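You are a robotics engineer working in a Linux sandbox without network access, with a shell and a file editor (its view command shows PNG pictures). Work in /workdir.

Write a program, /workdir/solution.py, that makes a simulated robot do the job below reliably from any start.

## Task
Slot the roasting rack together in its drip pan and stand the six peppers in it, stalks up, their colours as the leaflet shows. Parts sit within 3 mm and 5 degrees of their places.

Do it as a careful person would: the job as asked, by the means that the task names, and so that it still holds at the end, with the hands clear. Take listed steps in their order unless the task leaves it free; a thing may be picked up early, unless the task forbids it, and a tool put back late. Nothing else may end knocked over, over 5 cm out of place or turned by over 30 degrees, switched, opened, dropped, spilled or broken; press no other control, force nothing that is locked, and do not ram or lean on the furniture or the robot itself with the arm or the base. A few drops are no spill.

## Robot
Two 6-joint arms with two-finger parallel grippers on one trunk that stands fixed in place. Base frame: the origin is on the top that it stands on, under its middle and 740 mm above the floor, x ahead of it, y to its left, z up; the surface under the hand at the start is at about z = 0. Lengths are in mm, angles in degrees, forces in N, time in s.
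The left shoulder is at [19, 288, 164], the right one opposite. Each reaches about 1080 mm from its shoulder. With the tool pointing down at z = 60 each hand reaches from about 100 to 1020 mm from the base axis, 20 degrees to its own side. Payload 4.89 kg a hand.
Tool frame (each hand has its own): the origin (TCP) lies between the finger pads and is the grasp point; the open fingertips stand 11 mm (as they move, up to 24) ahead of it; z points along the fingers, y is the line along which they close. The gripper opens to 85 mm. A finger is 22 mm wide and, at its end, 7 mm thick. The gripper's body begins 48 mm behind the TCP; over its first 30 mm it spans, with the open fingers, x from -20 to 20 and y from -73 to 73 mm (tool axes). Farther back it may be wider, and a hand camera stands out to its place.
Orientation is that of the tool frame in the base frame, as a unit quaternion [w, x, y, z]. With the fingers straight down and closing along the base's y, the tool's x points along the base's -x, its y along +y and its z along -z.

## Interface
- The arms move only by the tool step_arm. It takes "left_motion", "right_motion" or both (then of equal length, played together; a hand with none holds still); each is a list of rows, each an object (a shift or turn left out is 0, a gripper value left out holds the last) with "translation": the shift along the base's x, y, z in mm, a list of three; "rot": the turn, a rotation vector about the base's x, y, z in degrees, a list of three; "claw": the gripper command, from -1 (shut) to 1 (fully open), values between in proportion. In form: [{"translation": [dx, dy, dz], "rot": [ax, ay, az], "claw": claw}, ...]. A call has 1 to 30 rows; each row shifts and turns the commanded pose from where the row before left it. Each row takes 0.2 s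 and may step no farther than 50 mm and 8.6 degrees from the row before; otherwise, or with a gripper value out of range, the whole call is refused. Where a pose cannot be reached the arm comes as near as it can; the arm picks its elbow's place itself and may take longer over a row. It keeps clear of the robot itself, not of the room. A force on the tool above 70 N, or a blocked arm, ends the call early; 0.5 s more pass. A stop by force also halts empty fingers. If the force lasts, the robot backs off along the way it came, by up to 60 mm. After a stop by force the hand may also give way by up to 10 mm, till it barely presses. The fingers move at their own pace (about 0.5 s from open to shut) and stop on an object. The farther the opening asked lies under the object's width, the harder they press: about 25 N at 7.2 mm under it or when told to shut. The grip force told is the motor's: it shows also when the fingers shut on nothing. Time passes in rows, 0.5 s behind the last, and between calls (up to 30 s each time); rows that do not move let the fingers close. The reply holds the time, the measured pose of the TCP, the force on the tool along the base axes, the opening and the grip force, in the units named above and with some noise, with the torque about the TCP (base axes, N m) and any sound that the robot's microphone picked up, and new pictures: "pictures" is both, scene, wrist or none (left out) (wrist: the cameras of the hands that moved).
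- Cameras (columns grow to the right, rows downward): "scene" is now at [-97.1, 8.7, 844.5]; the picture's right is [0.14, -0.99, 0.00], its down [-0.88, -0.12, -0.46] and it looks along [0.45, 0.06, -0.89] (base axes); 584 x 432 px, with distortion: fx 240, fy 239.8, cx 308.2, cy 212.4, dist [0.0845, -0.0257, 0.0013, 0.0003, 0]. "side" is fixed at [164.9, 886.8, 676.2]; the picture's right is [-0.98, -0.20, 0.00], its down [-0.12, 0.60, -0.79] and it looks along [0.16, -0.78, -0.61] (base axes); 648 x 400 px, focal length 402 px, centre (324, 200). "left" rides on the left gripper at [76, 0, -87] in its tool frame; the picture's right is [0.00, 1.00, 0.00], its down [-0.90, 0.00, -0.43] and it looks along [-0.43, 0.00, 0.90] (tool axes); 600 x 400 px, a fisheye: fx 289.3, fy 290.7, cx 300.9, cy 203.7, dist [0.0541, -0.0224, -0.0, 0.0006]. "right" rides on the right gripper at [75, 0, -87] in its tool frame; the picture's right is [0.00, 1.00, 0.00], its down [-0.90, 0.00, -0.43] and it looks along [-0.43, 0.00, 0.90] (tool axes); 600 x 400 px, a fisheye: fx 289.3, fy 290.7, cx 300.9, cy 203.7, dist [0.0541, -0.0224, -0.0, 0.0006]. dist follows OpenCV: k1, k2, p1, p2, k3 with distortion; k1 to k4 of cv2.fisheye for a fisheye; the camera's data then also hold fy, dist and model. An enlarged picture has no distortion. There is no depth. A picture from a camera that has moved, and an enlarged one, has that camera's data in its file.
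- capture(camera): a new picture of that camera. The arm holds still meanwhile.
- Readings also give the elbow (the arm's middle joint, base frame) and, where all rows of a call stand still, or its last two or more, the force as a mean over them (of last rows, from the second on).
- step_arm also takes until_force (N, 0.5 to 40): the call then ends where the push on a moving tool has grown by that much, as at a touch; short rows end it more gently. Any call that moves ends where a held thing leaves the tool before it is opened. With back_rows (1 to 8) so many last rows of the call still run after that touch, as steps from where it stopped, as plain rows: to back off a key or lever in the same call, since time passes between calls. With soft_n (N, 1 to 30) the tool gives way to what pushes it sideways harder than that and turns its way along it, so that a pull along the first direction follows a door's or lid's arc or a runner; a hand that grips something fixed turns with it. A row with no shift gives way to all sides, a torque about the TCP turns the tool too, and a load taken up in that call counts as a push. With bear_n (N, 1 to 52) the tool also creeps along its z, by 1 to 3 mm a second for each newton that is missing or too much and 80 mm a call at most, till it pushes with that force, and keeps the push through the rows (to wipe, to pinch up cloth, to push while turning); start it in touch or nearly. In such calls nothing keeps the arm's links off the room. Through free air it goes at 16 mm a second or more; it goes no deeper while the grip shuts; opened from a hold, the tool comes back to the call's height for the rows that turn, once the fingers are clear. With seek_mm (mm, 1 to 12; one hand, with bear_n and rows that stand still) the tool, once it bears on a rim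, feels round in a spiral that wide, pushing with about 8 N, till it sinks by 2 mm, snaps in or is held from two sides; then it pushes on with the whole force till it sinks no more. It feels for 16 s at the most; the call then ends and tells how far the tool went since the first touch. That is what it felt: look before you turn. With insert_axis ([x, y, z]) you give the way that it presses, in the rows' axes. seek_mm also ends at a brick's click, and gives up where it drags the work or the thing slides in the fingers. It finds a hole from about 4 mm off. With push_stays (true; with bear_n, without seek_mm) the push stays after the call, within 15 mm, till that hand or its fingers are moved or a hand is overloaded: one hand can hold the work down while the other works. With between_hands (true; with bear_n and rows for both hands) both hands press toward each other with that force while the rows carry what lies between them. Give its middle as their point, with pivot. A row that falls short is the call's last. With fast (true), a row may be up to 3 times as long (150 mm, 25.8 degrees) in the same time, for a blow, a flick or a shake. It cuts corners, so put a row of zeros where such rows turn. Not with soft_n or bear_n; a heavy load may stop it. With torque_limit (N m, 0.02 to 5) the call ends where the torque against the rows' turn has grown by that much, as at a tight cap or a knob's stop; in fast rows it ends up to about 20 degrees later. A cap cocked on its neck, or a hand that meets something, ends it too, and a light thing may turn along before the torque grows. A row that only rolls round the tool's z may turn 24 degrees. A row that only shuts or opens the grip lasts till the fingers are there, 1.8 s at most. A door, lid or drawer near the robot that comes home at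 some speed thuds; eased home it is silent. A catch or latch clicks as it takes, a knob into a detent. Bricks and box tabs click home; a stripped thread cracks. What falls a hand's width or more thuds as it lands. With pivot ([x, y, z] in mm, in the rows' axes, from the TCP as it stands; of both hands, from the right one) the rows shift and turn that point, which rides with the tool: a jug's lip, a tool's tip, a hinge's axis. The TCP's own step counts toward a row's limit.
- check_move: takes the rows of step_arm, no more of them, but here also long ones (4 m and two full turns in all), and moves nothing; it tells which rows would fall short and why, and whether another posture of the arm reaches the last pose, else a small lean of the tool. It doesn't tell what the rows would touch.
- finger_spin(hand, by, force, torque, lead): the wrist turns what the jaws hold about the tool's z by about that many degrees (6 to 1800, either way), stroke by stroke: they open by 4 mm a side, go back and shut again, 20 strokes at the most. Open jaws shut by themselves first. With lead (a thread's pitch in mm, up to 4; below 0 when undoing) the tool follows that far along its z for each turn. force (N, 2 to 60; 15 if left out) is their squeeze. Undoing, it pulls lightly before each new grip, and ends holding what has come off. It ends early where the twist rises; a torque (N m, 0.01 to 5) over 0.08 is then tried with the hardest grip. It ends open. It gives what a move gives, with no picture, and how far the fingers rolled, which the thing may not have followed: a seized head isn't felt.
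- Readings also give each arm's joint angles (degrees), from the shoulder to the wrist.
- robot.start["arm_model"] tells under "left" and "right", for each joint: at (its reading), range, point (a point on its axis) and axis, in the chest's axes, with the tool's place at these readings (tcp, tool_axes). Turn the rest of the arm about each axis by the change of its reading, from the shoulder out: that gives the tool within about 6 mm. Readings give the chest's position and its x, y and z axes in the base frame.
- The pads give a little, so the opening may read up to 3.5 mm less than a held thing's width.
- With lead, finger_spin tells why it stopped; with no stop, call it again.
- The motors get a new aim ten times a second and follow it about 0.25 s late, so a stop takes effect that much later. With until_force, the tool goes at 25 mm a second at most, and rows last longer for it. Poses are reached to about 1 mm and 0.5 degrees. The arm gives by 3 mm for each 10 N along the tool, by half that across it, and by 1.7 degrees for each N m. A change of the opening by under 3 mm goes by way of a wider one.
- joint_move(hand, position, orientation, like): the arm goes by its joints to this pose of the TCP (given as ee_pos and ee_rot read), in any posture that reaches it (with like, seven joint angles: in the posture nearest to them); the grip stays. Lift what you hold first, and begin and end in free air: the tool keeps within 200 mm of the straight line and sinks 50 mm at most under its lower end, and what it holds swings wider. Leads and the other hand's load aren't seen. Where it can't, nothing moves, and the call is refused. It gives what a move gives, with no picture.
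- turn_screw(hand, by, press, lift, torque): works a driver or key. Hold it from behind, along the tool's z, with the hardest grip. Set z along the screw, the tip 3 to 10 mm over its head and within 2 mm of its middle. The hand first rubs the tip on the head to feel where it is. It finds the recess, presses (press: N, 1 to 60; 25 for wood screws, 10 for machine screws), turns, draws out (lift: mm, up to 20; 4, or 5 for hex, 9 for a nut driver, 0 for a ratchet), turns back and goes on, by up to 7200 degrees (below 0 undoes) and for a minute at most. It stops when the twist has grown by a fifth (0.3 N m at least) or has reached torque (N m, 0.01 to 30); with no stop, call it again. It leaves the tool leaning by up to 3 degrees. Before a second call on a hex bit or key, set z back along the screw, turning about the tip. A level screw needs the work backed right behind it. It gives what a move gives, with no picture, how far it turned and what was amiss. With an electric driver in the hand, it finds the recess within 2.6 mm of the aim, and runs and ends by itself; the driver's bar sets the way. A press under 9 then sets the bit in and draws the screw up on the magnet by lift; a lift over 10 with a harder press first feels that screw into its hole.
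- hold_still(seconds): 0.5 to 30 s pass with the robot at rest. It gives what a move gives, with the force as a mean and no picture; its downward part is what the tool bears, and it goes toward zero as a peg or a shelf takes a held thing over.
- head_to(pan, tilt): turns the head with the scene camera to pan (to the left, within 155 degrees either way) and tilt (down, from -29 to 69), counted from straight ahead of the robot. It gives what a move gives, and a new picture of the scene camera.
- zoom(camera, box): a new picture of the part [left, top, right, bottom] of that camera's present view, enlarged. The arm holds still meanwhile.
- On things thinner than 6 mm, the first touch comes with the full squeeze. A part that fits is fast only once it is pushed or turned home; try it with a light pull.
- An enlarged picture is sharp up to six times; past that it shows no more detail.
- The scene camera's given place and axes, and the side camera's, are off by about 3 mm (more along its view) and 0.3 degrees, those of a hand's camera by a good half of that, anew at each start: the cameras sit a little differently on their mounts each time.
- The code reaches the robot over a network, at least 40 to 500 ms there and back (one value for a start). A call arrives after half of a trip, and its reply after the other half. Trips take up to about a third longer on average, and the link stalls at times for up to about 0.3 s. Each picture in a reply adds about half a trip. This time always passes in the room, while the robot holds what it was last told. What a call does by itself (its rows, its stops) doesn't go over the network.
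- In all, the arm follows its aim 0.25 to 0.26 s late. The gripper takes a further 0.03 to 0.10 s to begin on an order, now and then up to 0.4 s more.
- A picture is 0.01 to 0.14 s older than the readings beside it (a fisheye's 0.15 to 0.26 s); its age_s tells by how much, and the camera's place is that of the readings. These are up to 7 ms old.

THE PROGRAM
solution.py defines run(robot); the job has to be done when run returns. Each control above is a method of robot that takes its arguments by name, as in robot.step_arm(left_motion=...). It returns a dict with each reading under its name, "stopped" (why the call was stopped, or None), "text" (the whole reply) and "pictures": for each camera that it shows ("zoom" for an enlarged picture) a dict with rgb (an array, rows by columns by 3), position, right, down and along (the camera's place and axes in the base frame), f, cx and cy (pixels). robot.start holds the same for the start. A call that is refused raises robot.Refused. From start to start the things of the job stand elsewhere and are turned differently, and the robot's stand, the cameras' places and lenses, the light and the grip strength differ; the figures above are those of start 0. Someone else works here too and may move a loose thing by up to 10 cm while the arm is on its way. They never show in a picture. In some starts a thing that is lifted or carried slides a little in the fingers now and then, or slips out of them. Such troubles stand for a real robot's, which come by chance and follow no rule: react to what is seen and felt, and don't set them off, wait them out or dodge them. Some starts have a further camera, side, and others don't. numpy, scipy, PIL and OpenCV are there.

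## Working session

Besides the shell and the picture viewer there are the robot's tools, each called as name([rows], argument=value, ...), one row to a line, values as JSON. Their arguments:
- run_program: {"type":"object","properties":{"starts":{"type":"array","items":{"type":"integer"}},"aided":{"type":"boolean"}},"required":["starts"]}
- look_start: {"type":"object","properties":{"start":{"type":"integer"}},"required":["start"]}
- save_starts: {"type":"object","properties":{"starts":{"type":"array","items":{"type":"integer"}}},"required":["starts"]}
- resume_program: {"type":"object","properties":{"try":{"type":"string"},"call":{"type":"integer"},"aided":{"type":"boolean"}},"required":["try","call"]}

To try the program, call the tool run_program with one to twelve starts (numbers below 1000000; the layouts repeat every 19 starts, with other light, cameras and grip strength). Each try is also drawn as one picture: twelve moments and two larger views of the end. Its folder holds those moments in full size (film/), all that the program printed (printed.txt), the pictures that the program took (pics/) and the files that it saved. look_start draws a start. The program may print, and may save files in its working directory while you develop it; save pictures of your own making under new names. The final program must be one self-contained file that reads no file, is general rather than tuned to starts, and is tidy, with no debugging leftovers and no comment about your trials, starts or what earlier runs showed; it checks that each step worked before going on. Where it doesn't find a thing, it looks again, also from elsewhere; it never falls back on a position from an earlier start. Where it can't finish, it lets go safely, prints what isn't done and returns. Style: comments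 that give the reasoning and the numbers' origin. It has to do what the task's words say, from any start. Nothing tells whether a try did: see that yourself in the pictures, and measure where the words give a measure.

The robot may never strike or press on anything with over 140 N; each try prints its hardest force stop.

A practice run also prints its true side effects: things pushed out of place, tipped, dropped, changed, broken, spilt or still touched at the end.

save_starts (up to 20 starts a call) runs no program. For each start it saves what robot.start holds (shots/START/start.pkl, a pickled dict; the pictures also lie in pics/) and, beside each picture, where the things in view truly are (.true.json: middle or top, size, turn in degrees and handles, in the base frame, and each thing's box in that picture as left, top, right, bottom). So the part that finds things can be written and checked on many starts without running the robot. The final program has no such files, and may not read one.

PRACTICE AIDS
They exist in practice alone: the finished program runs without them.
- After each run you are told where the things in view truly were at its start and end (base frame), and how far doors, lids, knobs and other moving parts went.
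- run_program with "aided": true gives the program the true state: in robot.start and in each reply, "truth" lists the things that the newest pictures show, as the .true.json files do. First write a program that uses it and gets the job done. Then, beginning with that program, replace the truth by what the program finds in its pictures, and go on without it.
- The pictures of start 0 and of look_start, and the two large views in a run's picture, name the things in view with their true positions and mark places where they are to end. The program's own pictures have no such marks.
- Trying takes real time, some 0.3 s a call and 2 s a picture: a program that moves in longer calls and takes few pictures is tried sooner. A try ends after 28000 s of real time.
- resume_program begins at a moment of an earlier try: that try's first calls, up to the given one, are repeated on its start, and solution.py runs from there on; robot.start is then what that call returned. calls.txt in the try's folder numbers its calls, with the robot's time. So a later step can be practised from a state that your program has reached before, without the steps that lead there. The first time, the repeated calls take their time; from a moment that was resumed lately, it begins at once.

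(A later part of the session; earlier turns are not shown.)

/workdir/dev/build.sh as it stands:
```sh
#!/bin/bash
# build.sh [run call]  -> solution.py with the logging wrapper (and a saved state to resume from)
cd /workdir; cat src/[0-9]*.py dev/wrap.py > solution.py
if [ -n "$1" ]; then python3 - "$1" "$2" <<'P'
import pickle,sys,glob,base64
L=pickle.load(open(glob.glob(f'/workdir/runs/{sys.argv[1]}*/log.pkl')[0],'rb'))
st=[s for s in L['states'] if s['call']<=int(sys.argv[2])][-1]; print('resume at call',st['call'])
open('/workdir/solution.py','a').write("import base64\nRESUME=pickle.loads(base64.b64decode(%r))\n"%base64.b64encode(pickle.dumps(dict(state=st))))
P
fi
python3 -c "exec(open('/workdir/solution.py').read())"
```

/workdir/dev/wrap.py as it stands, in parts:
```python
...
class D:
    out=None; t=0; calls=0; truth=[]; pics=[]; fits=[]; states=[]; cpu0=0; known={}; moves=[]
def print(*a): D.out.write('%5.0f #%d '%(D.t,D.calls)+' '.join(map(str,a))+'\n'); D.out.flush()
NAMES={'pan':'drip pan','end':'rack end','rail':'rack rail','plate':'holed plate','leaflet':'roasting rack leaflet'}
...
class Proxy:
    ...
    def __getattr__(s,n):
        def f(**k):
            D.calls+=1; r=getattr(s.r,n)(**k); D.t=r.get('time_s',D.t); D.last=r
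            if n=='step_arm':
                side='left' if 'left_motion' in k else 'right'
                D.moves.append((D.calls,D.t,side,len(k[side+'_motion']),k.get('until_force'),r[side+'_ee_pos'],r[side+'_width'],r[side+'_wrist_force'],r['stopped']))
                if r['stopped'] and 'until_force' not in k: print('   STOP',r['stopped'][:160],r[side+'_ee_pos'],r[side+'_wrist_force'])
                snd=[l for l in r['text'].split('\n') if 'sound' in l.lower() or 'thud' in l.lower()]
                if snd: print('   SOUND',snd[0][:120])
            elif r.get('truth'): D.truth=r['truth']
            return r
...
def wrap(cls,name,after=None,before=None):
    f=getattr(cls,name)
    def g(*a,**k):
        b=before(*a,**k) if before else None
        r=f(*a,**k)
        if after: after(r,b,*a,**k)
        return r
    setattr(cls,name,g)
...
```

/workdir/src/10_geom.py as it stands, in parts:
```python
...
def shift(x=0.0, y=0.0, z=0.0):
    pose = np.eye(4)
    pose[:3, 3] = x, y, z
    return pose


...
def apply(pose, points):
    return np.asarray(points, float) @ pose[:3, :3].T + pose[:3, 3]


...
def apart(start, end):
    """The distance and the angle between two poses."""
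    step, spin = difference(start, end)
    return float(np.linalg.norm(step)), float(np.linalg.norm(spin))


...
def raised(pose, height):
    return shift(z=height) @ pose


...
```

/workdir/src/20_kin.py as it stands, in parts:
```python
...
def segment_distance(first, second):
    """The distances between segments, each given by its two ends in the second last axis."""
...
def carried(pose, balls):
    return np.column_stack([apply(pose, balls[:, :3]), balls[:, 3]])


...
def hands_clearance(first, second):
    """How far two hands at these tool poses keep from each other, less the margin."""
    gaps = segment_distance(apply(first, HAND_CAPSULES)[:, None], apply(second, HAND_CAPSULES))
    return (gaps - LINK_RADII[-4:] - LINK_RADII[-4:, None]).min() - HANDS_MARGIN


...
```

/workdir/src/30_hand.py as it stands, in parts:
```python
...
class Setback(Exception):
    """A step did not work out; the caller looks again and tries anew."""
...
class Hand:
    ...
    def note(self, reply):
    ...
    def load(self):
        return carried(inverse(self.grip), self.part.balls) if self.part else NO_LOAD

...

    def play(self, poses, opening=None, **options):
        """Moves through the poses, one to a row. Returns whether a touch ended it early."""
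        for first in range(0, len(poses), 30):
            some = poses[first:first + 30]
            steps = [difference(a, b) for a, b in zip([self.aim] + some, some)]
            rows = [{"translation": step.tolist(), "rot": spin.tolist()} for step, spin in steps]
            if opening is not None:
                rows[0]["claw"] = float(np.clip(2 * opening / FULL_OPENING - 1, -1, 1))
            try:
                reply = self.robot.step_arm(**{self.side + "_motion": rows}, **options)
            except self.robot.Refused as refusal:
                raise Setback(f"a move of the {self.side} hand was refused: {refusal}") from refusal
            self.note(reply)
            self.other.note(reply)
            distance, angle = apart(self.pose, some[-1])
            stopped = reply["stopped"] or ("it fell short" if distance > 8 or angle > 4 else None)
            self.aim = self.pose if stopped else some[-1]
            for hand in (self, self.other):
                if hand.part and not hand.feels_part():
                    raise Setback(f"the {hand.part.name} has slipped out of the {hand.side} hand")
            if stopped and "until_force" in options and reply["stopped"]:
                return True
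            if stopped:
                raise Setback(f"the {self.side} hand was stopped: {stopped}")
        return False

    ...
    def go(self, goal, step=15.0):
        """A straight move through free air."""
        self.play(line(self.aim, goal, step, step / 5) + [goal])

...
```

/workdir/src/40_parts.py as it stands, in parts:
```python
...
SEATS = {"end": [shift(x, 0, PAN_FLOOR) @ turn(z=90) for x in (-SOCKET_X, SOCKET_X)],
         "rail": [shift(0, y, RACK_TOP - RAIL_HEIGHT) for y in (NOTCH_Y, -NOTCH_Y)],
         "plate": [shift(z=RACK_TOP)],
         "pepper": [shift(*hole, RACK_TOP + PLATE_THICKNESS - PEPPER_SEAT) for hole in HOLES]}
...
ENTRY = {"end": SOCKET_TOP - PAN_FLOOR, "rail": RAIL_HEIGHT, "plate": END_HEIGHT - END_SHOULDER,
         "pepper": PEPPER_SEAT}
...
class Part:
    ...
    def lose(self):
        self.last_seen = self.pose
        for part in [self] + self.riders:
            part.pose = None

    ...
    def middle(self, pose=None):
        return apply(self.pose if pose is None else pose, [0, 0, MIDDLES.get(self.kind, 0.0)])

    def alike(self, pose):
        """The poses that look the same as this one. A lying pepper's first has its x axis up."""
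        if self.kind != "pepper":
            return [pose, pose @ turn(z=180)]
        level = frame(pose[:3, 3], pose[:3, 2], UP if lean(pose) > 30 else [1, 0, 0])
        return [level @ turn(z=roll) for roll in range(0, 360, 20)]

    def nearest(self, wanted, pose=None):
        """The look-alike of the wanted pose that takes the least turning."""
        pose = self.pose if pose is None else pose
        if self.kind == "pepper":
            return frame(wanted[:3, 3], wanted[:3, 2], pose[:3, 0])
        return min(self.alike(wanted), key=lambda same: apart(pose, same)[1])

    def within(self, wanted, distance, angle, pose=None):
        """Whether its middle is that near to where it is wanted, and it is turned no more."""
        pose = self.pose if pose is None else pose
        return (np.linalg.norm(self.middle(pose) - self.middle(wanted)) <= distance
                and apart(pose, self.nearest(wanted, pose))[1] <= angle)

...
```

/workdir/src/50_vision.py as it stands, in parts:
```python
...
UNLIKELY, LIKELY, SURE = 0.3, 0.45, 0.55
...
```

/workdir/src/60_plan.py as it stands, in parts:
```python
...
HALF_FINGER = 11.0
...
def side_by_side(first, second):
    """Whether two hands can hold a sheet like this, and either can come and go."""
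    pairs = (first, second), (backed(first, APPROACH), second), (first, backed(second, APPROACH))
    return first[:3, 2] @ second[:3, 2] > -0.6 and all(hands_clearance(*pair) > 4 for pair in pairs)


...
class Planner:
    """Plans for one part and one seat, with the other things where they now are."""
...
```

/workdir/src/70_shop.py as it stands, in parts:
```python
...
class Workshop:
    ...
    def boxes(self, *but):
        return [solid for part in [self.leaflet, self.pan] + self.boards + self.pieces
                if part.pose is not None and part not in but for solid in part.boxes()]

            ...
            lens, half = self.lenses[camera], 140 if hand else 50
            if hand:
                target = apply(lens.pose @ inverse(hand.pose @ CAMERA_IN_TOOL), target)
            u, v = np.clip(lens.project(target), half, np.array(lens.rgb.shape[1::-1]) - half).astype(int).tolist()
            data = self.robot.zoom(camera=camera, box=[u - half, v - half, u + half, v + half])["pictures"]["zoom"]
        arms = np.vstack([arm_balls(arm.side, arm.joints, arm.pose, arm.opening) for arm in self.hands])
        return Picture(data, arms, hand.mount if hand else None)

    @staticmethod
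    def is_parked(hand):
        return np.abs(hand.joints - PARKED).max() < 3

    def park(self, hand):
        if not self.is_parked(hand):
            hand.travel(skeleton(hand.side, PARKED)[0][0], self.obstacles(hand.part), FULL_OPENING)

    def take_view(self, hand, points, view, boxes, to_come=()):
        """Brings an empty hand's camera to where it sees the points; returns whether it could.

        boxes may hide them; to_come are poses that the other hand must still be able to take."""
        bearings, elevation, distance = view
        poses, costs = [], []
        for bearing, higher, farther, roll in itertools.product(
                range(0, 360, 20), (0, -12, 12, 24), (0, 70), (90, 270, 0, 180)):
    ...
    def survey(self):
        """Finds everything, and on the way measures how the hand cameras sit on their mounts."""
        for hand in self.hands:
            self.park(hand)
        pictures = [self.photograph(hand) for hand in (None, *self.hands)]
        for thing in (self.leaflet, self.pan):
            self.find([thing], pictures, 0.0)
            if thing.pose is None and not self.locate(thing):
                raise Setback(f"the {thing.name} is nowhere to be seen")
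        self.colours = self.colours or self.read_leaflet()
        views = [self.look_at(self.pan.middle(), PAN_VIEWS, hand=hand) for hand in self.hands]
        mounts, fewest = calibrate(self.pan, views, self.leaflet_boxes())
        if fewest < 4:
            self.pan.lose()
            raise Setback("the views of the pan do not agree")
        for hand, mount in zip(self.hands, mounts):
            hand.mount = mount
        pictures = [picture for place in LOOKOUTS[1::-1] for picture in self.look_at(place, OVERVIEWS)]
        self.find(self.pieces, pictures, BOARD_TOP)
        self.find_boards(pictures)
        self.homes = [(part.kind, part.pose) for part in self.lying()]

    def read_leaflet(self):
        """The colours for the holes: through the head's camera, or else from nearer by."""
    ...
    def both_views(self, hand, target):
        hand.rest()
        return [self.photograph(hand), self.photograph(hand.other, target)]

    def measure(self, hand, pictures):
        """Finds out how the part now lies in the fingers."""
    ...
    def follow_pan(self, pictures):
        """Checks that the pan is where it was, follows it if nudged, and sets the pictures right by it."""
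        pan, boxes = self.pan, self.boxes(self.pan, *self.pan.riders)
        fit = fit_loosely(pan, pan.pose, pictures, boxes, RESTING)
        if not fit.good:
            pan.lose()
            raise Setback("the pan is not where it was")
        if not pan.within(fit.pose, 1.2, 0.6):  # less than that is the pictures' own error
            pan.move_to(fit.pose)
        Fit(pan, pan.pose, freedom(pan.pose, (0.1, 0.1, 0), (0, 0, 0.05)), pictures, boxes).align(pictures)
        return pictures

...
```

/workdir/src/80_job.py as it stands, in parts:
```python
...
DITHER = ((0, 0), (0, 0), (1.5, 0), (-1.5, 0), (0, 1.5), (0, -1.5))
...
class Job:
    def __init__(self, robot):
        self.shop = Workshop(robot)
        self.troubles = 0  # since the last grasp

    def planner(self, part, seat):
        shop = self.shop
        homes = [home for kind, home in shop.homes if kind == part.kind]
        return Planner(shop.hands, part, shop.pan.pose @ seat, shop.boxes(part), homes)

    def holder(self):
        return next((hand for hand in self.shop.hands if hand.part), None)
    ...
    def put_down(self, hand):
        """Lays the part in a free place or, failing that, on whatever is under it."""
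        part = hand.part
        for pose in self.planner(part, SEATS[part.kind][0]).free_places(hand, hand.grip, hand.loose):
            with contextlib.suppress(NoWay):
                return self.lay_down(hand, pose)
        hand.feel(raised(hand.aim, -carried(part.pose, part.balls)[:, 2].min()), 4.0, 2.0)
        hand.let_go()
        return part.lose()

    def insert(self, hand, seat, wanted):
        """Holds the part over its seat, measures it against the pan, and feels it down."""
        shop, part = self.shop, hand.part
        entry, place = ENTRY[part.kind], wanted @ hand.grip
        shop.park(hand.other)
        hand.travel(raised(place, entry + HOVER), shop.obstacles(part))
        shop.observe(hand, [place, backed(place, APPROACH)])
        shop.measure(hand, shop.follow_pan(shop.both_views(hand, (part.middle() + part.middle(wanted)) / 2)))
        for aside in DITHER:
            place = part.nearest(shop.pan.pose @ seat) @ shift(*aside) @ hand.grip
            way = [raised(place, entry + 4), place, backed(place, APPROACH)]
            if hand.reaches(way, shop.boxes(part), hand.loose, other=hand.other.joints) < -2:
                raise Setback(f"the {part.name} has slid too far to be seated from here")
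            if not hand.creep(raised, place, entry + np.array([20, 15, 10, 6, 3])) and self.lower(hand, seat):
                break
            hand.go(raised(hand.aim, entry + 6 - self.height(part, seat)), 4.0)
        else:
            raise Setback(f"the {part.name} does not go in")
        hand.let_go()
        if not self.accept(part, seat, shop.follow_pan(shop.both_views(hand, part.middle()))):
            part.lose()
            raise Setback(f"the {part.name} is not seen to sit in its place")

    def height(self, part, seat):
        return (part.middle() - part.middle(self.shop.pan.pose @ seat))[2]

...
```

```bash
cd /workdir && cat > dev/mv.py <<'E'
import pickle,sys,glob
L=pickle.load(open(glob.glob(f'/workdir/runs/{sys.argv[1]}/log.pkl')[0],'rb'))
for m in L['moves']:
    if int(sys.argv[2])<=m[0]<=int(sys.argv[3]): print(*[str(x)[:110] for x in m])
E
python3 dev/mv.py 017_start9 136 162; python3 dev/mv.py 017_start12 233 246; tail -5 runs/017_start9/printed.txt; cat src/20_kin.py
```

```text
136 313.7 right 2 None [241.6, 456.3, 98.4] 24.3 [0.2, 0.6, -0.3] None
137 316.2 right 9 8.0 [240.9, 455.9, 72.9] 24.3 [-0.5, -0.7, 0.3] None
138 318.1 right 6 8.0 [239.8, 457.1, 57.4] 24.3 [-0.4, 0.1, 0.2] None
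139 319.4 right 3 8.0 [241.2, 456.1, 49.7] 24.3 [-0.2, -0.2, -0.3] None
140 321.1 right 4 None [241.0, 456.1, 49.7] 3.8 [-1.8, -1.7, 0.4] None
141 323.1 right 7 None [240.9, 455.4, 104.8] 3.8 [-0.5, -0.8, -1.4] None
142 330.0 right 30 None [276.8, 355.1, 132.9] 3.8 [-0.1, 0.0, -2.3] None
143 336.7 right 30 None [269.3, 233.5, 134.3] 3.8 [0.1, 0.7, -0.8] None
144 337.7 right 2 None [269.3, 233.6, 134.2] 3.8 [-0.6, -1.0, -1.4] None
145 344.3 left 26 None [317.3, 315.5, 255.0] 85.4 [0.2, 0.7, 1.6] None
146 345.4 left 2 None [317.3, 315.5, 255.0] 85.4 [0.4, -0.5, 0.2] None
147 346.5 right 2 None [279.6, 231.2, 134.7] 8.8 [27.6, -5.7, -2.0] None
148 348.2 right 5 15.0 [269.8, 233.0, 157.0] 3.8 [1.0, -0.2, -4.2] None
149 349.9 right 5 15.0 [269.3, 233.1, 184.1] 3.8 [1.6, -1.0, -2.9] None
150 355.7 left 25 None [361.6, 347.3, 513.0] 85.4 [0.4, -0.5, 0.1] None
151 357.8 right 7 None [268.9, 233.3, 136.9] 3.8 [0.5, 0.2, -0.5] None
152 364.5 left 26 None [315.2, 315.9, 258.8] 85.4 [-1.0, -0.4, 0.0] None
153 365.5 left 2 None [315.2, 315.9, 258.8] 85.4 [-0.2, -1.0, -0.3] None
154 366.6 right 2 None [268.9, 233.3, 136.8] 3.8 [-0.3, 0.4, -0.3] None
157 373.6 right 23 None [274.8, 233.2, 127.5] 3.8 [8.3, -2.6, -3.9] None
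158 374.9 right 2 8.0 [271.5, 234.8, 122.5] 3.8 [0.2, -1.0, -2.1] None
159 376.2 right 3 8.0 [270.5, 233.2, 117.1] 3.8 [-0.6, 0.5, -0.3] None
160 377.3 right 2 8.0 [270.6, 233.4, 111.5] 3.8 [0.2, -0.7, -1.1] None
161 378.2 right 1 8.0 [271.4, 232.9, 109.8] 3.8 [-0.1, -0.4, -0.9] None
162 380.1 right 30 4.0 [270.9, 233.1, 105.7] 3.8 [0.4, -0.2, -0.1] stopped in row 6 (right hand): the force on the tool changed by as much as was asked; the commanded pose now l
233 573.0 left 30 None [325.2, 438.2, 194.0] 23.4 [-0.5, -0.3, 0.4] None
234 574.0 left 2 None [325.2, 438.2, 194.0] 23.4 [0.8, 0.6, -0.2] None
237 575.7 left 2 None [325.3, 435.0, 193.5] 23.4 [0.2, -0.6, -0.2] None
238 578.2 left 9 8.0 [315.9, 421.7, 174.0] 23.4 [0.7, -0.1, -0.2] None
239 580.0 left 6 8.0 [310.6, 412.1, 161.7] 23.4 [-0.5, 0.3, 0.1] None
240 581.3 left 3 8.0 [306.7, 407.0, 154.4] 23.4 [-0.3, -0.2, -0.9] None
241 587.5 left 4 None [306.7, 407.2, 154.6] 17.1 [0.8, 0.3, 0.1] None
242 589.2 left 4 None [306.7, 407.1, 154.5] 23.5 [0.3, 0.3, 0.4] None
243 590.9 left 5 15.0 [315.7, 420.3, 173.5] 23.5 [-0.9, 0.3, -1.0] None
244 592.5 left 5 15.0 [324.3, 432.7, 194.2] 23.5 [0.2, 0.2, -0.4] None
245 594.2 left 5 15.0 [324.8, 433.2, 218.7] 23.5 [0.5, -0.5, -0.2] None
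246 595.8 right 5 15.0 [307.0, 370.3, 180.5] 4.2 [0.1, -1.0, -1.0] None


# --------------------------------------------------------------------------------------------
# The arms: kinematics and clearance. The link lengths and joint ranges are those of
# robot.start["arm_model"]; the left arm is the right one mirrored in y.
# --------------------------------------------------------------------------------------------

SHOULDER = np.array([60.0, -420.0, 164.0])
UPPER_ARM, FOREARM, WRIST_OFFSET, WRIST_LINK, TOOL_LENGTH = 425.0, 392.0, 134.0, 100.0, 242.0
MIRROR = {"right": np.array([1.0, 1.0, 1.0]), "left": np.array([1.0, -1.0, 1.0])}
# Some degrees inside the real ranges; joint 5 also stays off 0, where the wrist is singular.
JOINT_LOW = np.array([-165.0, -90.0, 14.0, -60.0, 14.0, -170.0])
JOINT_HIGH = np.array([165.0, 105.0, 160.0, 267.0, 164.0, 170.0])
# Folded up over its own base, where an idle arm is out of the other's way and of the head's view.
PARKED = np.array([-12.0, -22.0, 82.0, 60.0, 90.0, 0.0])

CAMERA_IN_TOOL = frame([76.0, 0.0, -87.0], [-0.43, 0.0, 0.903], [0.0, 1.0, 0.0])
FULL_OPENING = 85.0

LINKS = ("base", "shoulder", "upper", "elbow", "fore", "wrist1", "wrist2", "wrist3", "palm",
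         "knuckles", "tips", "camera")
LINK_RADII = np.array([60.0, 60.0, 50.0, 55.0, 38.0, 40.0, 40.0, 40.0, 40.0, 22.0, 12.0, 20.0])
# The last four of these links, in the tool frame.
HAND_CAPSULES = np.array([[[0, 0, -142], [0, 0, -95]], [[0, -50, -65], [0, 50, -65]],
                          [[0, -42, 0], [0, 42, 0]], [[82, 0, -98], [30, 0, -130]]], float)
# The head's mast: its clamp at the origin, the bracket and the pole behind it.
MAST = np.array([[[0.0, 0.0, 0.0], [0.0, 0.0, 70.0]], [[20.0, 0.0, 80.0], [-100.0, 0.0, 80.0]],
                 [[-100.0, 0.0, 80.0], [-100.0, 0.0, 850.0]]])
MAST_RADII = np.array([55.0, 40.0, 40.0])
SELF_PAIRS = np.array([(a, b) for a in range(3) for b in range(5, 12)]
                      + [(0, 4), (1, 4), (4, 9), (4, 10), (4, 11)])
# check_move lets these capsules come to about 40 mm of each other, and the controller stops there.
# It lets the two hands come as near as they like, so a smaller margin is kept between them.
SELF_MARGIN, OTHER_MARGIN, HANDS_MARGIN = 44.0, 36.0, 10.0


def skeleton(side, joints):
    """For rows of joint angles: the tool poses, and the ends of one capsule for each of LINKS."""
    q = np.radians(np.atleast_2d(joints)).T[:, :, None]
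    out = np.concatenate([np.cos(q[0]), np.sin(q[0]), 0 * q[0]], 1)
    across = np.cross(UP, out)
    upper = out * np.sin(q[1]) + UP * np.cos(q[1])
    fore = out * np.sin(q[1] + q[2]) + UP * np.cos(q[1] + q[2])
    pitch = q[1] + q[2] - q[3]
    link = out * np.cos(pitch) - UP * np.sin(pitch)
    z = across * np.cos(q[4]) - np.cross(link, across) * np.sin(q[4])
    x = -link * np.cos(q[5]) - np.cross(z, link) * np.sin(q[5])
    y = np.cross(z, x)
    base = SHOULDER + 0 * out
    shoulder = base + 138 * across
    elbow = base + 7 * across + UPPER_ARM * upper
    wrist1 = elbow + FOREARM * fore
    wrist2 = wrist1 + (WRIST_OFFSET - 7) * across
    wrist3 = wrist2 + WRIST_LINK * link
    tcp = wrist3 + TOOL_LENGTH * z
    capsules = np.array([
        (base - 164 * UP, base + 20 * UP), (shoulder - 100 * across, shoulder + 20 * across),
        (shoulder, shoulder + 400 * upper), (elbow + 20 * across, elbow + 140 * across),
        (elbow + 10 * fore, elbow + 390 * fore), (wrist1 - 20 * across, wrist1 + 120 * across),
        (wrist2 - 10 * link, wrist2 + 110 * link), (wrist3 - 20 * z, wrist3 + 100 * z)])
    sign = MIRROR[side]
    poses = np.tile(np.eye(4), (len(tcp), 1, 1))
    poses[:, :3] = np.stack([x, y * sign[1], z, tcp], 2) * sign[:, None]
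    hand = np.einsum("nij,klj->nkli", poses[:, :3, :3], HAND_CAPSULES) + poses[:, None, None, :3, 3]
    return poses, np.concatenate([capsules.transpose(2, 0, 1, 3) * sign, hand], 1)


def solve_all(side, poses):
    """For each tool pose the joint angles, elbow up and wrist unflipped; NaN where there are none."""
    def dot(a, b):
        return (a * b).sum(1)

    x, _, z, tcp = (np.asarray(poses)[:, :3] * MIRROR[side][:, None]).transpose(2, 0, 1)
    wrist = tcp - TOOL_LENGTH * z - SHOULDER
    radius = np.maximum(np.hypot(wrist[:, 0], wrist[:, 1]), WRIST_OFFSET)
    pan = np.arctan2(wrist[:, 1], wrist[:, 0]) - np.arcsin(WRIST_OFFSET / radius)
    out = np.column_stack([np.cos(pan), np.sin(pan), 0 * pan])
    across = np.column_stack([-np.sin(pan), np.cos(pan), 0 * pan])
    pitch = np.arctan2(-dot(z, out), -z[:, 2])
    link = out * np.cos(pitch)[:, None] - UP * np.sin(pitch)[:, None]
    reach, height = dot(wrist - WRIST_LINK * link, out), wrist[:, 2] - WRIST_LINK * link[:, 2]
    cosine = (reach ** 2 + height ** 2 - UPPER_ARM ** 2 - FOREARM ** 2) / (2 * UPPER_ARM * FOREARM)
    bend = np.arccos(np.clip(cosine, -1, 1))
    lift = np.arctan2(reach, height) - np.arctan2(FOREARM * np.sin(bend), UPPER_ARM + FOREARM * cosine)
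    joints = np.degrees([pan, lift, bend, lift + bend - pitch, np.arccos(np.clip(dot(z, across), -1, 1)),
                         np.arctan2(-dot(x, np.cross(z, link)), -dot(x, link))]).T
    joints[:, 3] = (joints[:, 3] + 76) % 360 - 76
    joints[(radius < WRIST_OFFSET + 15) | ((joints < JOINT_LOW) | (joints > JOINT_HIGH)).any(1)] = np.nan
    return joints


def segment_distance(first, second):
    """The distances between segments, each given by its two ends in the second last axis."""
    u, v = first[..., 1, :] - first[..., 0, :], second[..., 1, :] - second[..., 0, :]
    w = first[..., 0, :] - second[..., 0, :]
    uu, vv, uv = (u * u).sum(-1) + 1e-9, (v * v).sum(-1) + 1e-9, (u * v).sum(-1)
    uw, vw = (u * w).sum(-1), (v * w).sum(-1)
    s = np.clip((uv * vw - vv * uw) / (uu * vv - uv * uv + 1e-6), 0, 1)
    t = np.clip((uv * s + vw) / vv, 0, 1)
    s = np.clip((uv * t - uw) / uu, 0, 1)
    return np.linalg.norm(w + s[..., None] * u - t[..., None] * v, axis=-1)


def finger_pivot(opening):
    """Where a finger hinges on its 57.5 mm link, along the tool's z; its tip is 44.5 mm farther.

    This gives the stated 11 mm ahead of the TCP when open and 24 mm when shut."""
    return -77.5 + np.sqrt(57.5 ** 2 - (opening / 2 - 5.7) ** 2)


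def fingertip(opening):
    return finger_pivot(opening) + 44.5


@functools.cache
def gripper_balls(opening):
    """The gripper at this opening as balls (x, y, z, radius) in the tool frame."""
    gap, pivot = opening / 2, finger_pivot(opening)
    share = 1 - opening / FULL_OPENING
    balls = [(x, gap + 3.7, z, 3.7) for x in (-7.5, 0, 7.5)
             for z in np.linspace(pivot + 8, pivot + 41.5, 7)]
    # The outer linkage runs from the finger's heel over the knuckle to the palm.
    corners = np.array([[gap + 8, pivot + 4], [gap + 25, pivot - 6],
                        [63 - 8 * share, -87 + 23 * share], [31, -84]])
    for a, b in zip(corners, corners[1:]):
        balls += [(x, y, z, 8.0) for x in (-7, 7) for y, z in np.linspace(a, b, 4)]
    balls += [(x, y, z, 6.0) for x in (-14, 0, 14)
              for y, z in np.linspace([gap + 7.5, pivot], [13, -77], 6)]
    balls += [(x, -y, z, r) for x, y, z, r in balls]
    balls += [(x, y, -80, 17.0) for x in (-12, 12) for y in (-24, 0, 24)]
    balls += [(0, 0, -105, 42.0), (0, 0, -135, 40.0), (-42, 0, -113, 26.0), (83, 0, -100, 22.0),
              (55, 0, -120, 12.0)]
    return np.array(balls, float)


def carried(pose, balls):
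    return np.column_stack([apply(pose, balls[:, :3]), balls[:, 3]])


def arm_balls(side, joints, pose, opening):
    """A whole arm as balls in the base frame, for what it hides from the cameras."""
    capsules = skeleton(side, joints)[1][0]
    balls = [(*point, radius) for (a, b), radius in zip(capsules[:8], LINK_RADII + 5)
             for point in np.linspace(a, b, 2 + int(np.linalg.norm(b - a) / 35))]
    return np.vstack([balls, carried(pose, gripper_balls(round(opening)))])


def body_clearance(capsules, other):
    """How far an arm keeps from itself, the mast and the other arm's capsules, less the margins."""
    own = (segment_distance(capsules[:, SELF_PAIRS[:, 0]], capsules[:, SELF_PAIRS[:, 1]])
           - LINK_RADII[SELF_PAIRS].sum(1) - SELF_MARGIN)
    own[:, -1] += 10  # the camera may come nearer to its own forearm
    mast = segment_distance(capsules[:, 1:, None], MAST) - MAST_RADII
    arm = segment_distance(capsules[:, 1:, None], other[:, None]) - LINK_RADII
    arm[:, -4:, -4:] += OTHER_MARGIN - HANDS_MARGIN
    rest = np.minimum(mast.min(2), arm.min(2)) - LINK_RADII[1:] - OTHER_MARGIN
    return np.minimum(own.min(1), rest.min(1))


def hands_clearance(first, second):
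    """How far two hands at these tool poses keep from each other, less the margin."""
    gaps = segment_distance(apply(first, HAND_CAPSULES)[:, None], apply(second, HAND_CAPSULES))
    return (gaps - LINK_RADII[-4:] - LINK_RADII[-4:, None]).min() - HANDS_MARGIN


def load_clearance(poses, capsules, other, load):
    """How far a carried thing keeps from the mast, the other arm and its own, less 20 mm."""
    points = np.einsum("nij,mj->nmi", poses[:, :3, :3], load[::3, :3]) + poses[:, None, :3, 3]
    fixed = np.concatenate([MAST, other[0]])
    bodies = np.concatenate([np.broadcast_to(fixed, (len(poses), *fixed.shape)), capsules[:, :5]], 1)
    gaps = segment_distance(np.stack([points, points], 2)[:, :, None], bodies[:, None])
    return (gaps - np.concatenate([MAST_RADII, LINK_RADII, LINK_RADII[:5]])).min((1, 2)) - 20


def room_clearance(poses, capsules, balls, boxes):
    """How far the hand's balls keep from the table and the boxes.

    The arm's links count as 20 mm thicker, and keep over the cloths that lie about (60 mm high)."""
    points = np.einsum("nij,mj->nmi", poses[:, :3, :3], balls[:, :3]) + poses[:, None, :3, 3]
    low, high = points.min((0, 1)) - 90, points.max((0, 1)) + 90
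    near = [(pose, half) for pose, half in boxes
            if np.all(np.abs(pose[:3, 3] - (low + high) / 2)
                      < (high - low) / 2 + np.abs(pose[:3, :3]) @ half)]
    hand = np.minimum(box_distance(points, near), points[..., 2]) - balls[:, 3]
    along = np.linspace(0, 1, 6)[:, None]
    links = capsules[:, 3:8, :1] * (1 - along) + capsules[:, 3:8, 1:] * along
    tall = [(pose, half) for pose, half in boxes if pose[2, 3] + np.abs(pose[2, :3]) @ half > 55]
    arm = np.minimum(box_distance(links, tall), links[..., 2] - 55) - LINK_RADII[3:8, None] - 20
    return np.minimum(hand.min(1), arm.min((1, 2)))


def joint_steps(start, end, step):
    """Evenly spaced joint angles after start; the big joints swing the hand most, so count more."""
    count = int(np.ceil(np.abs((end - start) * [2, 2, 1.6, 1, 1, 0.7]).max() / step + 1e-6))
    return np.linspace(start, end, count + 1)[1:]


def find_path(start, goal, clearance):
    """Corner points of a clear way through joint space (two random trees that meet), or None.

    Start and goal may be nearer to things than the way between them has to keep."""
    ends = np.array([start, goal])
    slack = np.minimum(clearance(ends) - 2.0, 0.0)

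    def free(a, b):
        steps = joint_steps(a, b, 2.5)
        away = np.abs(steps[:, None] - ends).max(2)
        allowed = (slack * np.clip(1.5 - away / 12.0, 0, 1)).min(1)
        return all(np.all(clearance(steps[k::4]) >= allowed[k::4]) for k in range(min(4, len(steps))))

    if free(start, goal):
        return [start, goal]
    random = np.random.default_rng(0)
    low = np.maximum(ends.min(0) - [30, 45, 55, 55, 40, 30], JOINT_LOW)
    high = np.minimum(ends.max(0) + [30, 15, 20, 40, 40, 30], JOINT_HIGH)
    trees = [[[start]], [[goal]]]
    for attempt in range(500):
        grown, other = trees[attempt % 2], trees[1 - attempt % 2]
        aim = random.uniform(low, high)
        branch = min(grown, key=lambda b: np.linalg.norm(b[-1] - aim))
        aim = branch[-1] + (aim - branch[-1]) * min(1.0, random.uniform(15, 70) / np.linalg.norm(aim - branch[-1]))
        if clearance(aim[None])[0] < 0 or not free(branch[-1], aim):
            continue
        grown.append(branch + [aim])
        meet = min(other, key=lambda b: np.linalg.norm(b[-1] - aim))
        if free(aim, meet[-1]):
            path = (grown[-1] + meet[::-1])[::1 - 2 * (attempt % 2)]
            return shorten(path, free, random)
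    return None


def shorten(path, free, random):
    """Cuts the corners of a path wherever the straight way is clear."""
    for _ in range(25):
        if len(path) < 3:
            break
        i, j = sorted(random.choice(len(path) - 1, 2, replace=False))
        a, b = (path[k] + (path[k + 1] - path[k]) * random.uniform() for k in (i, j))
        if free(a, b):
            path = path[:i + 1] + [a, b] + path[j + 1:]
    kept = [path[0]]
    for k in range(1, len(path) - 1):
        if not free(kept[-1], path[k + 1]):
            kept.append(path[k])
    return kept + [path[-1]]
```

```bash
cd /workdir && grep -h -o -i ".\{60\}short.\{160\}" runs/00*/printed.txt runs/01[0-5]*/printed.txt runs/0*/log.txt 2>/dev/null | grep -v "touch f" | head -5; python3 - <<'E'
import pickle,glob
for f in glob.glob('/workdir/runs/01[67]*/log.pkl'):
    L=pickle.load(open(f,'rb'))
    print(f,{m[-1][:260] for m in L['moves'] if m[-1] and 'changed by as much' not in m[-1]}, [m[-1] for m in L['moves'] if m[-1]][:1])
    print([(m[0],m[2],m[6],m[7]) for m in L['moves'] if max(map(abs,m[7]))>7])
E
```

```text
yaw 86 tilt 45 z=[-0.05 -0.71 -0.71] | left hand would fall short: row 2, 3 (row 2: the arm would meet the robot's body; short by 83.0 mm and 0.0 degrees; no clear posture reaches the last pose from here; it does with the too
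w -94 tilt -45 z=[-0.05 -0.71 -0.71] | left hand would fall short: row 2, 3 (row 2: the arm would meet the robot's body; short by 84.0 mm and 0.0 degrees; no clear posture reaches the last pose from here; it does with the too
aw 86 tilt -45 z=[ 0.05  0.71 -0.71] | left hand would fall short: row 3 (row 3: the arm would meet the robot's body; short by 117.0 mm and 0.0 degrees; no clear posture reaches the last pose from here; it does with the tool 
aw 86 tilt -25 z=[ 0.03  0.42 -0.91] | left hand would fall short: row 3 (row 3: the arm would meet the robot's body; short by 92.0 mm and 0.0 degrees; no clear posture reaches the last pose from here; it does with the tool t
yaw 86 tilt 25 z=[-0.03 -0.42 -0.91] | left hand would fall short: row 2, 3 (row 2: the arm would meet the robot's body; short by 22.0 mm and 0.0 degrees; no clear posture reaches the last pose from here; it does with the too
/workdir/runs/016_start2/log.pkl set() ["stopped in row 22 (right hand): the force on the tool changed by as much as was asked; the commanded pose now lies on the row's line, as far along as the tool got"]
[(530, 'right', 21.7, [1.7, 0.5, -7.9])]
/workdir/runs/017_start0/log.pkl set() ["stopped in row 7 (left hand): the force on the tool changed by as much as was asked; the commanded pose now lies on the row's line, as far along as the tool got"]
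[]
/workdir/runs/017_start9/log.pkl set() ["stopped in row 22 (left hand): the force on the tool changed by as much as was asked; the commanded pose now lies on the row's line, as far along as the tool got"]
[(147, 'right', 8.8, [27.6, -5.7, -2.0]), (157, 'right', 3.8, [8.3, -2.6, -3.9])]
/workdir/runs/017_start2/log.pkl set() ["stopped in row 21 (right hand): the force on the tool changed by as much as was asked; the commanded pose now lies on the row's line, as far along as the tool got"]
[]
/workdir/runs/017_start12/log.pkl set() ["stopped in row 16 (left hand): the force on the tool changed by as much as was asked; the commanded pose now lies on the row's line, as far along as the tool got"]
[]
/workdir/runs/016_start0/log.pkl set() ["stopped in row 10 (left hand): the force on the tool changed by as much as was asked; the commanded pose now lies on the row's line, as far along as the tool got"]
[]
```

```bash
cd /workdir && python3 - <<'E'
def sub(p,a,b):
    s=open(p).read(); assert s.count(a)==1,(p,a,s.count(a)); open(p,'w').write(s.replace(a,b))
H,P,S,J,T='src/30_hand.py','src/60_plan.py','src/70_shop.py','src/80_job.py','src/40_parts.py'
sub(H,'''            distance, angle = apart(self.pose, some[-1])
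            stopped = reply["stopped"] or ("it fell short" if distance > 8 or angle > 4 else None)
            self.aim = self.pose if stopped else some[-1]
''','''            stopped = reply["stopped"]
            if not stopped and self.is_off(some[-1]):  # a second reading tells a jolt from a block
                self.note(self.robot.hold_still(seconds=0.5))
                stopped = "it fell short" if self.is_off(some[-1]) else None
            self.aim = self.pose if stopped else some[-1]
''')
sub(H,'''    def play(self, poses''','''    def is_off(self, goal):
        distance, angle = apart(self.pose, goal)
        return distance > 8 or angle > 4

    def play(self, poses''')
sub(P,'''    return first[:3, 2] @ second[:3, 2] > -0.6 and all(hands_clearance(*pair) > 4 for pair in pairs)
''','''    fingers = [apply(pose, [(0, 0, -20), (0, 0, 16)]) for pose in (first, second)]  # middle lines
    return (first[:3, 2] @ second[:3, 2] > -0.6 and segment_distance(*fingers) > 3 * HALF_FINGER
            and all(hands_clearance(*pair) > 4 for pair in pairs))
''')
sub(S,'''        if not fit.good:
            pan.lose()
''','''        # Dark and half hidden, it shows weakly; but chance would not keep it just where it was.
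        if not (fit.good or fit.support > UNLIKELY and pan.within(fit.pose, 2.0, 1.0)):
            pan.lose()
''')
sub(S,'''        self.colours = self.colours or self.read_leaflet()
''','''        self.colours = self.colours or self.read_leaflet()
        if not self.colours:
            raise Setback("the leaflet's colours cannot be made out")
''')
sub(T,'''    def alike(self, pose):''','''    def lowest(self, pose=None):
        balls = carried(self.pose if pose is None else pose, self.balls)
        return (balls[:, 2] - balls[:, 3]).min()

    def alike(self, pose):''')
sub(J,'''        self.troubles = 0  # since the last grasp

    def planner(self, part, seat):
        shop = self.shop
        homes = [home for kind, home in shop.homes if kind == part.kind]
        return Planner(shop.hands, part, shop.pan.pose @ seat, shop.boxes(part), homes)
''','''        self.troubles = 0  # since the last grasp
        self.inspected = False

    def planner(self, part, seat=None):
        shop = self.shop
        homes = [home for kind, home in shop.homes if kind == part.kind]
        return Planner(shop.hands, part, None if seat is None else shop.pan.pose @ seat, shop.boxes(part), homes)
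''')
sub(J,'''self.planner(part, SEATS[part.kind][0]).free_places''','''self.planner(part).free_places''')
sub(J,'''-carried(part.pose, part.balls)[:, 2].min())''','''-part.lowest())''')
sub(J,'''        shop.measure(hand, shop.follow_pan(shop.both_views(hand, (part.middle() + part.middle(wanted)) / 2)))
        for aside in DITHER:
            place = part.nearest(shop.pan.pose @ seat) @ shift(*aside) @ hand.grip
''','''        for aside in DITHER:
            between = (part.middle() + part.middle(wanted)) / 2
            shop.measure(hand, shop.follow_pan(shop.both_views(hand, between)))
            self.lift_clear(hand, wanted)
            place = part.nearest(shop.pan.pose @ seat) @ shift(*aside) @ hand.grip
''')
sub(J,'''            hand.go(raised(hand.aim, entry + 6 - self.height(part, seat)), 4.0)
''','''            self.lift_clear(hand, wanted)
''')
sub(J,'''    def height(self, part, seat):''','''    @staticmethod
    def lift_clear(hand, wanted):
        """Raises the part till no corner of it hangs down into the rack."""
        lacking = ENTRY[hand.part.kind] + 8 + hand.part.lowest(wanted) - hand.part.lowest()
        if lacking > 2:
            hand.go(raised(hand.aim, lacking), 4.0)

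    def height(self, part, seat):''')
W='dev/wrap.py'
sub(W,'''            D.calls+=1; r=''','''            if D.calls>D.limit or D.setbacks>14: D.limit=1e9; D.setbacks=-1e9; raise KeyError('abort')
            D.calls+=1; r=''')
sub(W,"moves=[]\n","moves=[]; limit=1100; setbacks=0\n")
sub(W,"def print(*a): D.out","def print(*a): D.setbacks+=str(a[0]).startswith('Setback')+3*('nowhere' in str(a[0])); D.out")
E
dev/build.sh
```

```text
(no output)
```

run_program(starts=[3,4,5,6], aided=true)

```text
start 3: the program ran to its end; ended at 886 s after 397 calls; force stops 0; side effects: rack pepper3 is still touched; picture: runs/018_start3/film.png
truly, at the start (base frame, mm): drip pan middle [321.0, 166.0, 13.0], turned -83.0 degrees; rack end middle [340.0, -10.0, 51.0], turned 0.0 degrees; rack rail middle [243.0, 468.0, 26.0], turned -92.0 degrees; rack end middle [340.0, -57.0, 51.0], turned 0.0 degrees; rack rail middle [291.0, 466.0, 26.0], turned -92.0 degrees; holed plate middle [484.0, 477.0, 23.0], turned 0.0 degrees; red pepper middle [398.0, -173.0, 24.0], turned -4.0 degrees; yellow pepper middle [282.0, -120.0, 24.0], turned 4.0 degrees; green pepper middle [282.0, -226.0, 24.0], turned 3.0 degrees; green pepper middle [398.0, -120.0, 24.0], turned -175.0 degrees; yellow pepper middle [398.0, -226.0, 24.0], turned 178.0 degrees; red pepper middle [282.0, -173.0, 24.0], turned 174.0 degrees; roasting rack leaflet middle [594.0, 173.0, 133.0], turned -90.0 degrees; blue dish cloth middle [331.0, -372.0, 19.0]
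truly, at the end (base frame, mm): drip pan middle [321.0, 166.0, 13.0], turned -83.0 degrees; rack end middle [310.0, 260.0, 46.0], turned -173.0 degrees; rack rail middle [375.0, 172.0, 49.0], turned -83.0 degrees; rack end middle [333.0, 71.0, 46.0], turned 7.0 degrees; rack rail middle [268.0, 158.0, 49.0], turned -83.0 degrees; holed plate middle [321.0, 165.0, 79.0], turned -83.0 degrees; red pepper middle [398.0, -173.0, 24.0], turned -5.0 degrees; yellow pepper middle [289.0, 161.0, 67.0], turned 42.0 degrees; green pepper middle [282.0, -226.0, 24.0], turned 2.0 degrees; green pepper middle [345.0, 223.0, 149.0], turned -60.0 degrees; yellow pepper middle [353.0, 169.0, 67.0], turned -139.0 degrees; red pepper middle [282.0, -173.0, 24.0], turned 173.0 degrees; roasting rack leaflet middle [594.0, 173.0, 133.0], turned -90.0 degrees; rack board middle [344.0, 465.0, 11.0], turned -92.0 degrees; pepper board middle [340.0, -125.0, 12.0], turned -90.0 degrees

start 4: the program ran to its end; ended at 1217 s after 500 calls; force stops 0; side effects: none; picture: runs/018_start4/film.png
truly, at the start (base frame, mm): drip pan middle [313.0, 168.0, 13.0], turned 99.0 degrees; rack end middle [288.0, -13.0, 51.0], turned 1.0 degrees; rack rail middle [190.0, 455.0, 26.0], turned -90.0 degrees; rack end middle [289.0, -60.0, 51.0], turned 1.0 degrees; rack rail middle [238.0, 455.0, 26.0], turned -90.0 degrees; holed plate middle [340.0, 455.0, 24.0], turned -90.0 degrees; red pepper middle [349.0, -175.0, 24.0], turned -3.0 degrees; yellow pepper middle [232.0, -124.0, 24.0], turned 5.0 degrees; green pepper middle [234.0, -230.0, 24.0], turned 4.0 degrees; green pepper middle [348.0, -122.0, 24.0], turned -174.0 degrees; yellow pepper middle [350.0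, -228.0, 24.0], turned 179.0 degrees; red pepper middle [233.0, -177.0, 24.0], turned 175.0 degrees; roasting rack leaflet middle [560.0, 152.0, 133.0], turned -90.0 degrees; blue dish cloth middle [281.0, -372.0, 19.0]; pepper board middle [290.0, -128.0, 12.0], turned -89.0 degrees; rack board middle [290.0, 455.0, 11.0], turned -90.0 degrees
truly, at the end (base frame, mm): drip pan middle [313.0, 168.0, 13.0], turned 99.0 degrees; rack end middle [329.0, 74.0, 46.0], turned 9.0 degrees; rack rail middle [260.0, 160.0, 49.0], turned -81.0 degrees; rack end middle [298.0, 262.0, 46.0], turned 9.0 degrees; rack rail middle [367.0, 177.0, 49.0], turned -81.0 degrees; holed plate middle [313.0, 168.0, 79.0], turned -81.0 degrees; red pepper middle [354.0, 118.0, 67.0], turned 25.0 degrees; yellow pepper middle [345.0, 173.0, 67.0], turned -142.0 degrees; green pepper middle [291.0, 107.0, 67.0], turned 101.0 degrees; green pepper middle [336.0, 228.0, 67.0], turned -59.0 degrees; yellow pepper middle [282.0, 163.0, 67.0], turned 40.0 degrees; red pepper middle [272.0, 218.0, 67.0], turned -164.0 degrees

start 5: the program ran to its end; ended at 1294 s after 603 calls; force stops 0; side effects: none; picture: runs/018_start5/film.png
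truly, at the start (base frame, mm): drip pan middle [248.0, 156.0, 13.0], turned 93.0 degrees; rack end middle [290.0, -10.0, 51.0], turned 0.0 degrees; rack rail middle [196.0, 459.0, 26.0], turned -88.0 degrees; rack end middle [290.0, -57.0, 51.0], turned 0.0 degrees; rack rail middle [244.0, 461.0, 26.0], turned -88.0 degrees; holed plate middle [346.0, 464.0, 24.0], turned -88.0 degrees; red pepper middle [348.0, -173.0, 24.0], turned -4.0 degrees; yellow pepper middle [232.0, -120.0, 24.0], turned 4.0 degrees; green pepper middle [232.0, -226.0, 24.0], turned 3.0 degrees; green pepper middle [348.0, -120.0, 24.0], turned -175.0 degrees; yellow pepper middle [348.0, -226.0, 24.0], turned 178.0 degrees; red pepper middle [232.0, -173.0, 24.0], turned 174.0 degrees; roasting rack leaflet middle [542.0, 183.0, 133.0], turned -90.0 degrees; rack board middle [296.0, 463.0, 11.0], turned -88.0 degrees
truly, at the end (base frame, mm): drip pan middle [248.0, 156.0, 13.0], turned 93.0 degrees; rack end middle [243.0, 251.0, 46.0], turned -177.0 degrees; rack rail middle [195.0, 153.0, 49.0], turned -87.0 degrees; rack end middle [254.0, 61.0, 46.0], turned 3.0 degrees; rack rail middle [303.0, 159.0, 49.0], turned -87.0 degrees; holed plate middle [249.0, 156.0, 79.0], turned -87.0 degrees; red pepper middle [284.0, 101.0, 67.0], turned 18.0 degrees; yellow pepper middle [281.0, 157.0, 67.0], turned 157.0 degrees; green pepper middle [220.0, 98.0, 67.0], turned 102.0 degrees; green pepper middle [278.0, 213.0, 67.0], turned -121.0 degrees; yellow pepper middle [217.0, 154.0, 67.0], turned 59.0 degrees; red pepper middle [214.0, 210.0, 67.0], turned -174.0 degrees

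start 6: the program ran to its end; ended at 1032 s after 477 calls; force stops 0; side effects: none; picture: runs/018_start6/film.png
truly, at the start (base frame, mm): drip pan middle [208.0, 109.0, 13.0], turned -5.0 degrees; rack end middle [290.0, -60.0, 51.0], turned 0.0 degrees; rack rail middle [198.0, 409.0, 26.0], turned -86.0 degrees; rack end middle [290.0, -107.0, 51.0], turned 0.0 degrees; rack rail middle [245.0, 412.0, 26.0], turned -86.0 degrees; holed plate middle [347.0, 419.0, 24.0], turned -86.0 degrees; red pepper middle [348.0, -223.0, 24.0], turned -4.0 degrees; yellow pepper middle [232.0, -170.0, 24.0], turned 4.0 degrees; green pepper middle [232.0, -276.0, 24.0], turned 3.0 degrees; green pepper middle [348.0, -170.0, 24.0], turned -175.0 degrees; yellow pepper middle [348.0, -276.0, 24.0], turned 178.0 degrees; red pepper middle [232.0, -223.0, 24.0], turned 174.0 degrees; roasting rack leaflet middle [547.0, 135.0, 133.0], turned -91.0 degrees; blue dish cloth middle [281.0, -422.0, 19.0]
truly, at the end (base frame, mm): drip pan middle [208.0, 109.0, 13.0], turned -5.0 degrees; rack end middle [303.0, 100.0, 46.0], turned 85.0 degrees; rack rail middle [203.0, 56.0, 49.0], turned -6.0 degrees; rack end middle [113.0, 118.0, 46.0], turned 85.0 degrees; rack rail middle [213.0, 163.0, 49.0], turned 175.0 degrees; holed plate middle [208.0, 110.0, 79.0], turned 175.0 degrees; red pepper middle [266.0, 137.0, 67.0], turned 141.0 degrees; yellow pepper middle [211.0, 142.0, 67.0], turned -140.0 degrees; green pepper middle [155.0, 147.0, 67.0], turned 67.0 degrees; green pepper middle [260.0, 73.0, 67.0], turned 77.0 degrees; yellow pepper middle [205.0, 78.0, 67.0], turned 130.0 degrees; red pepper middle [149.0, 84.0, 67.0], turned 63.0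 degrees
```

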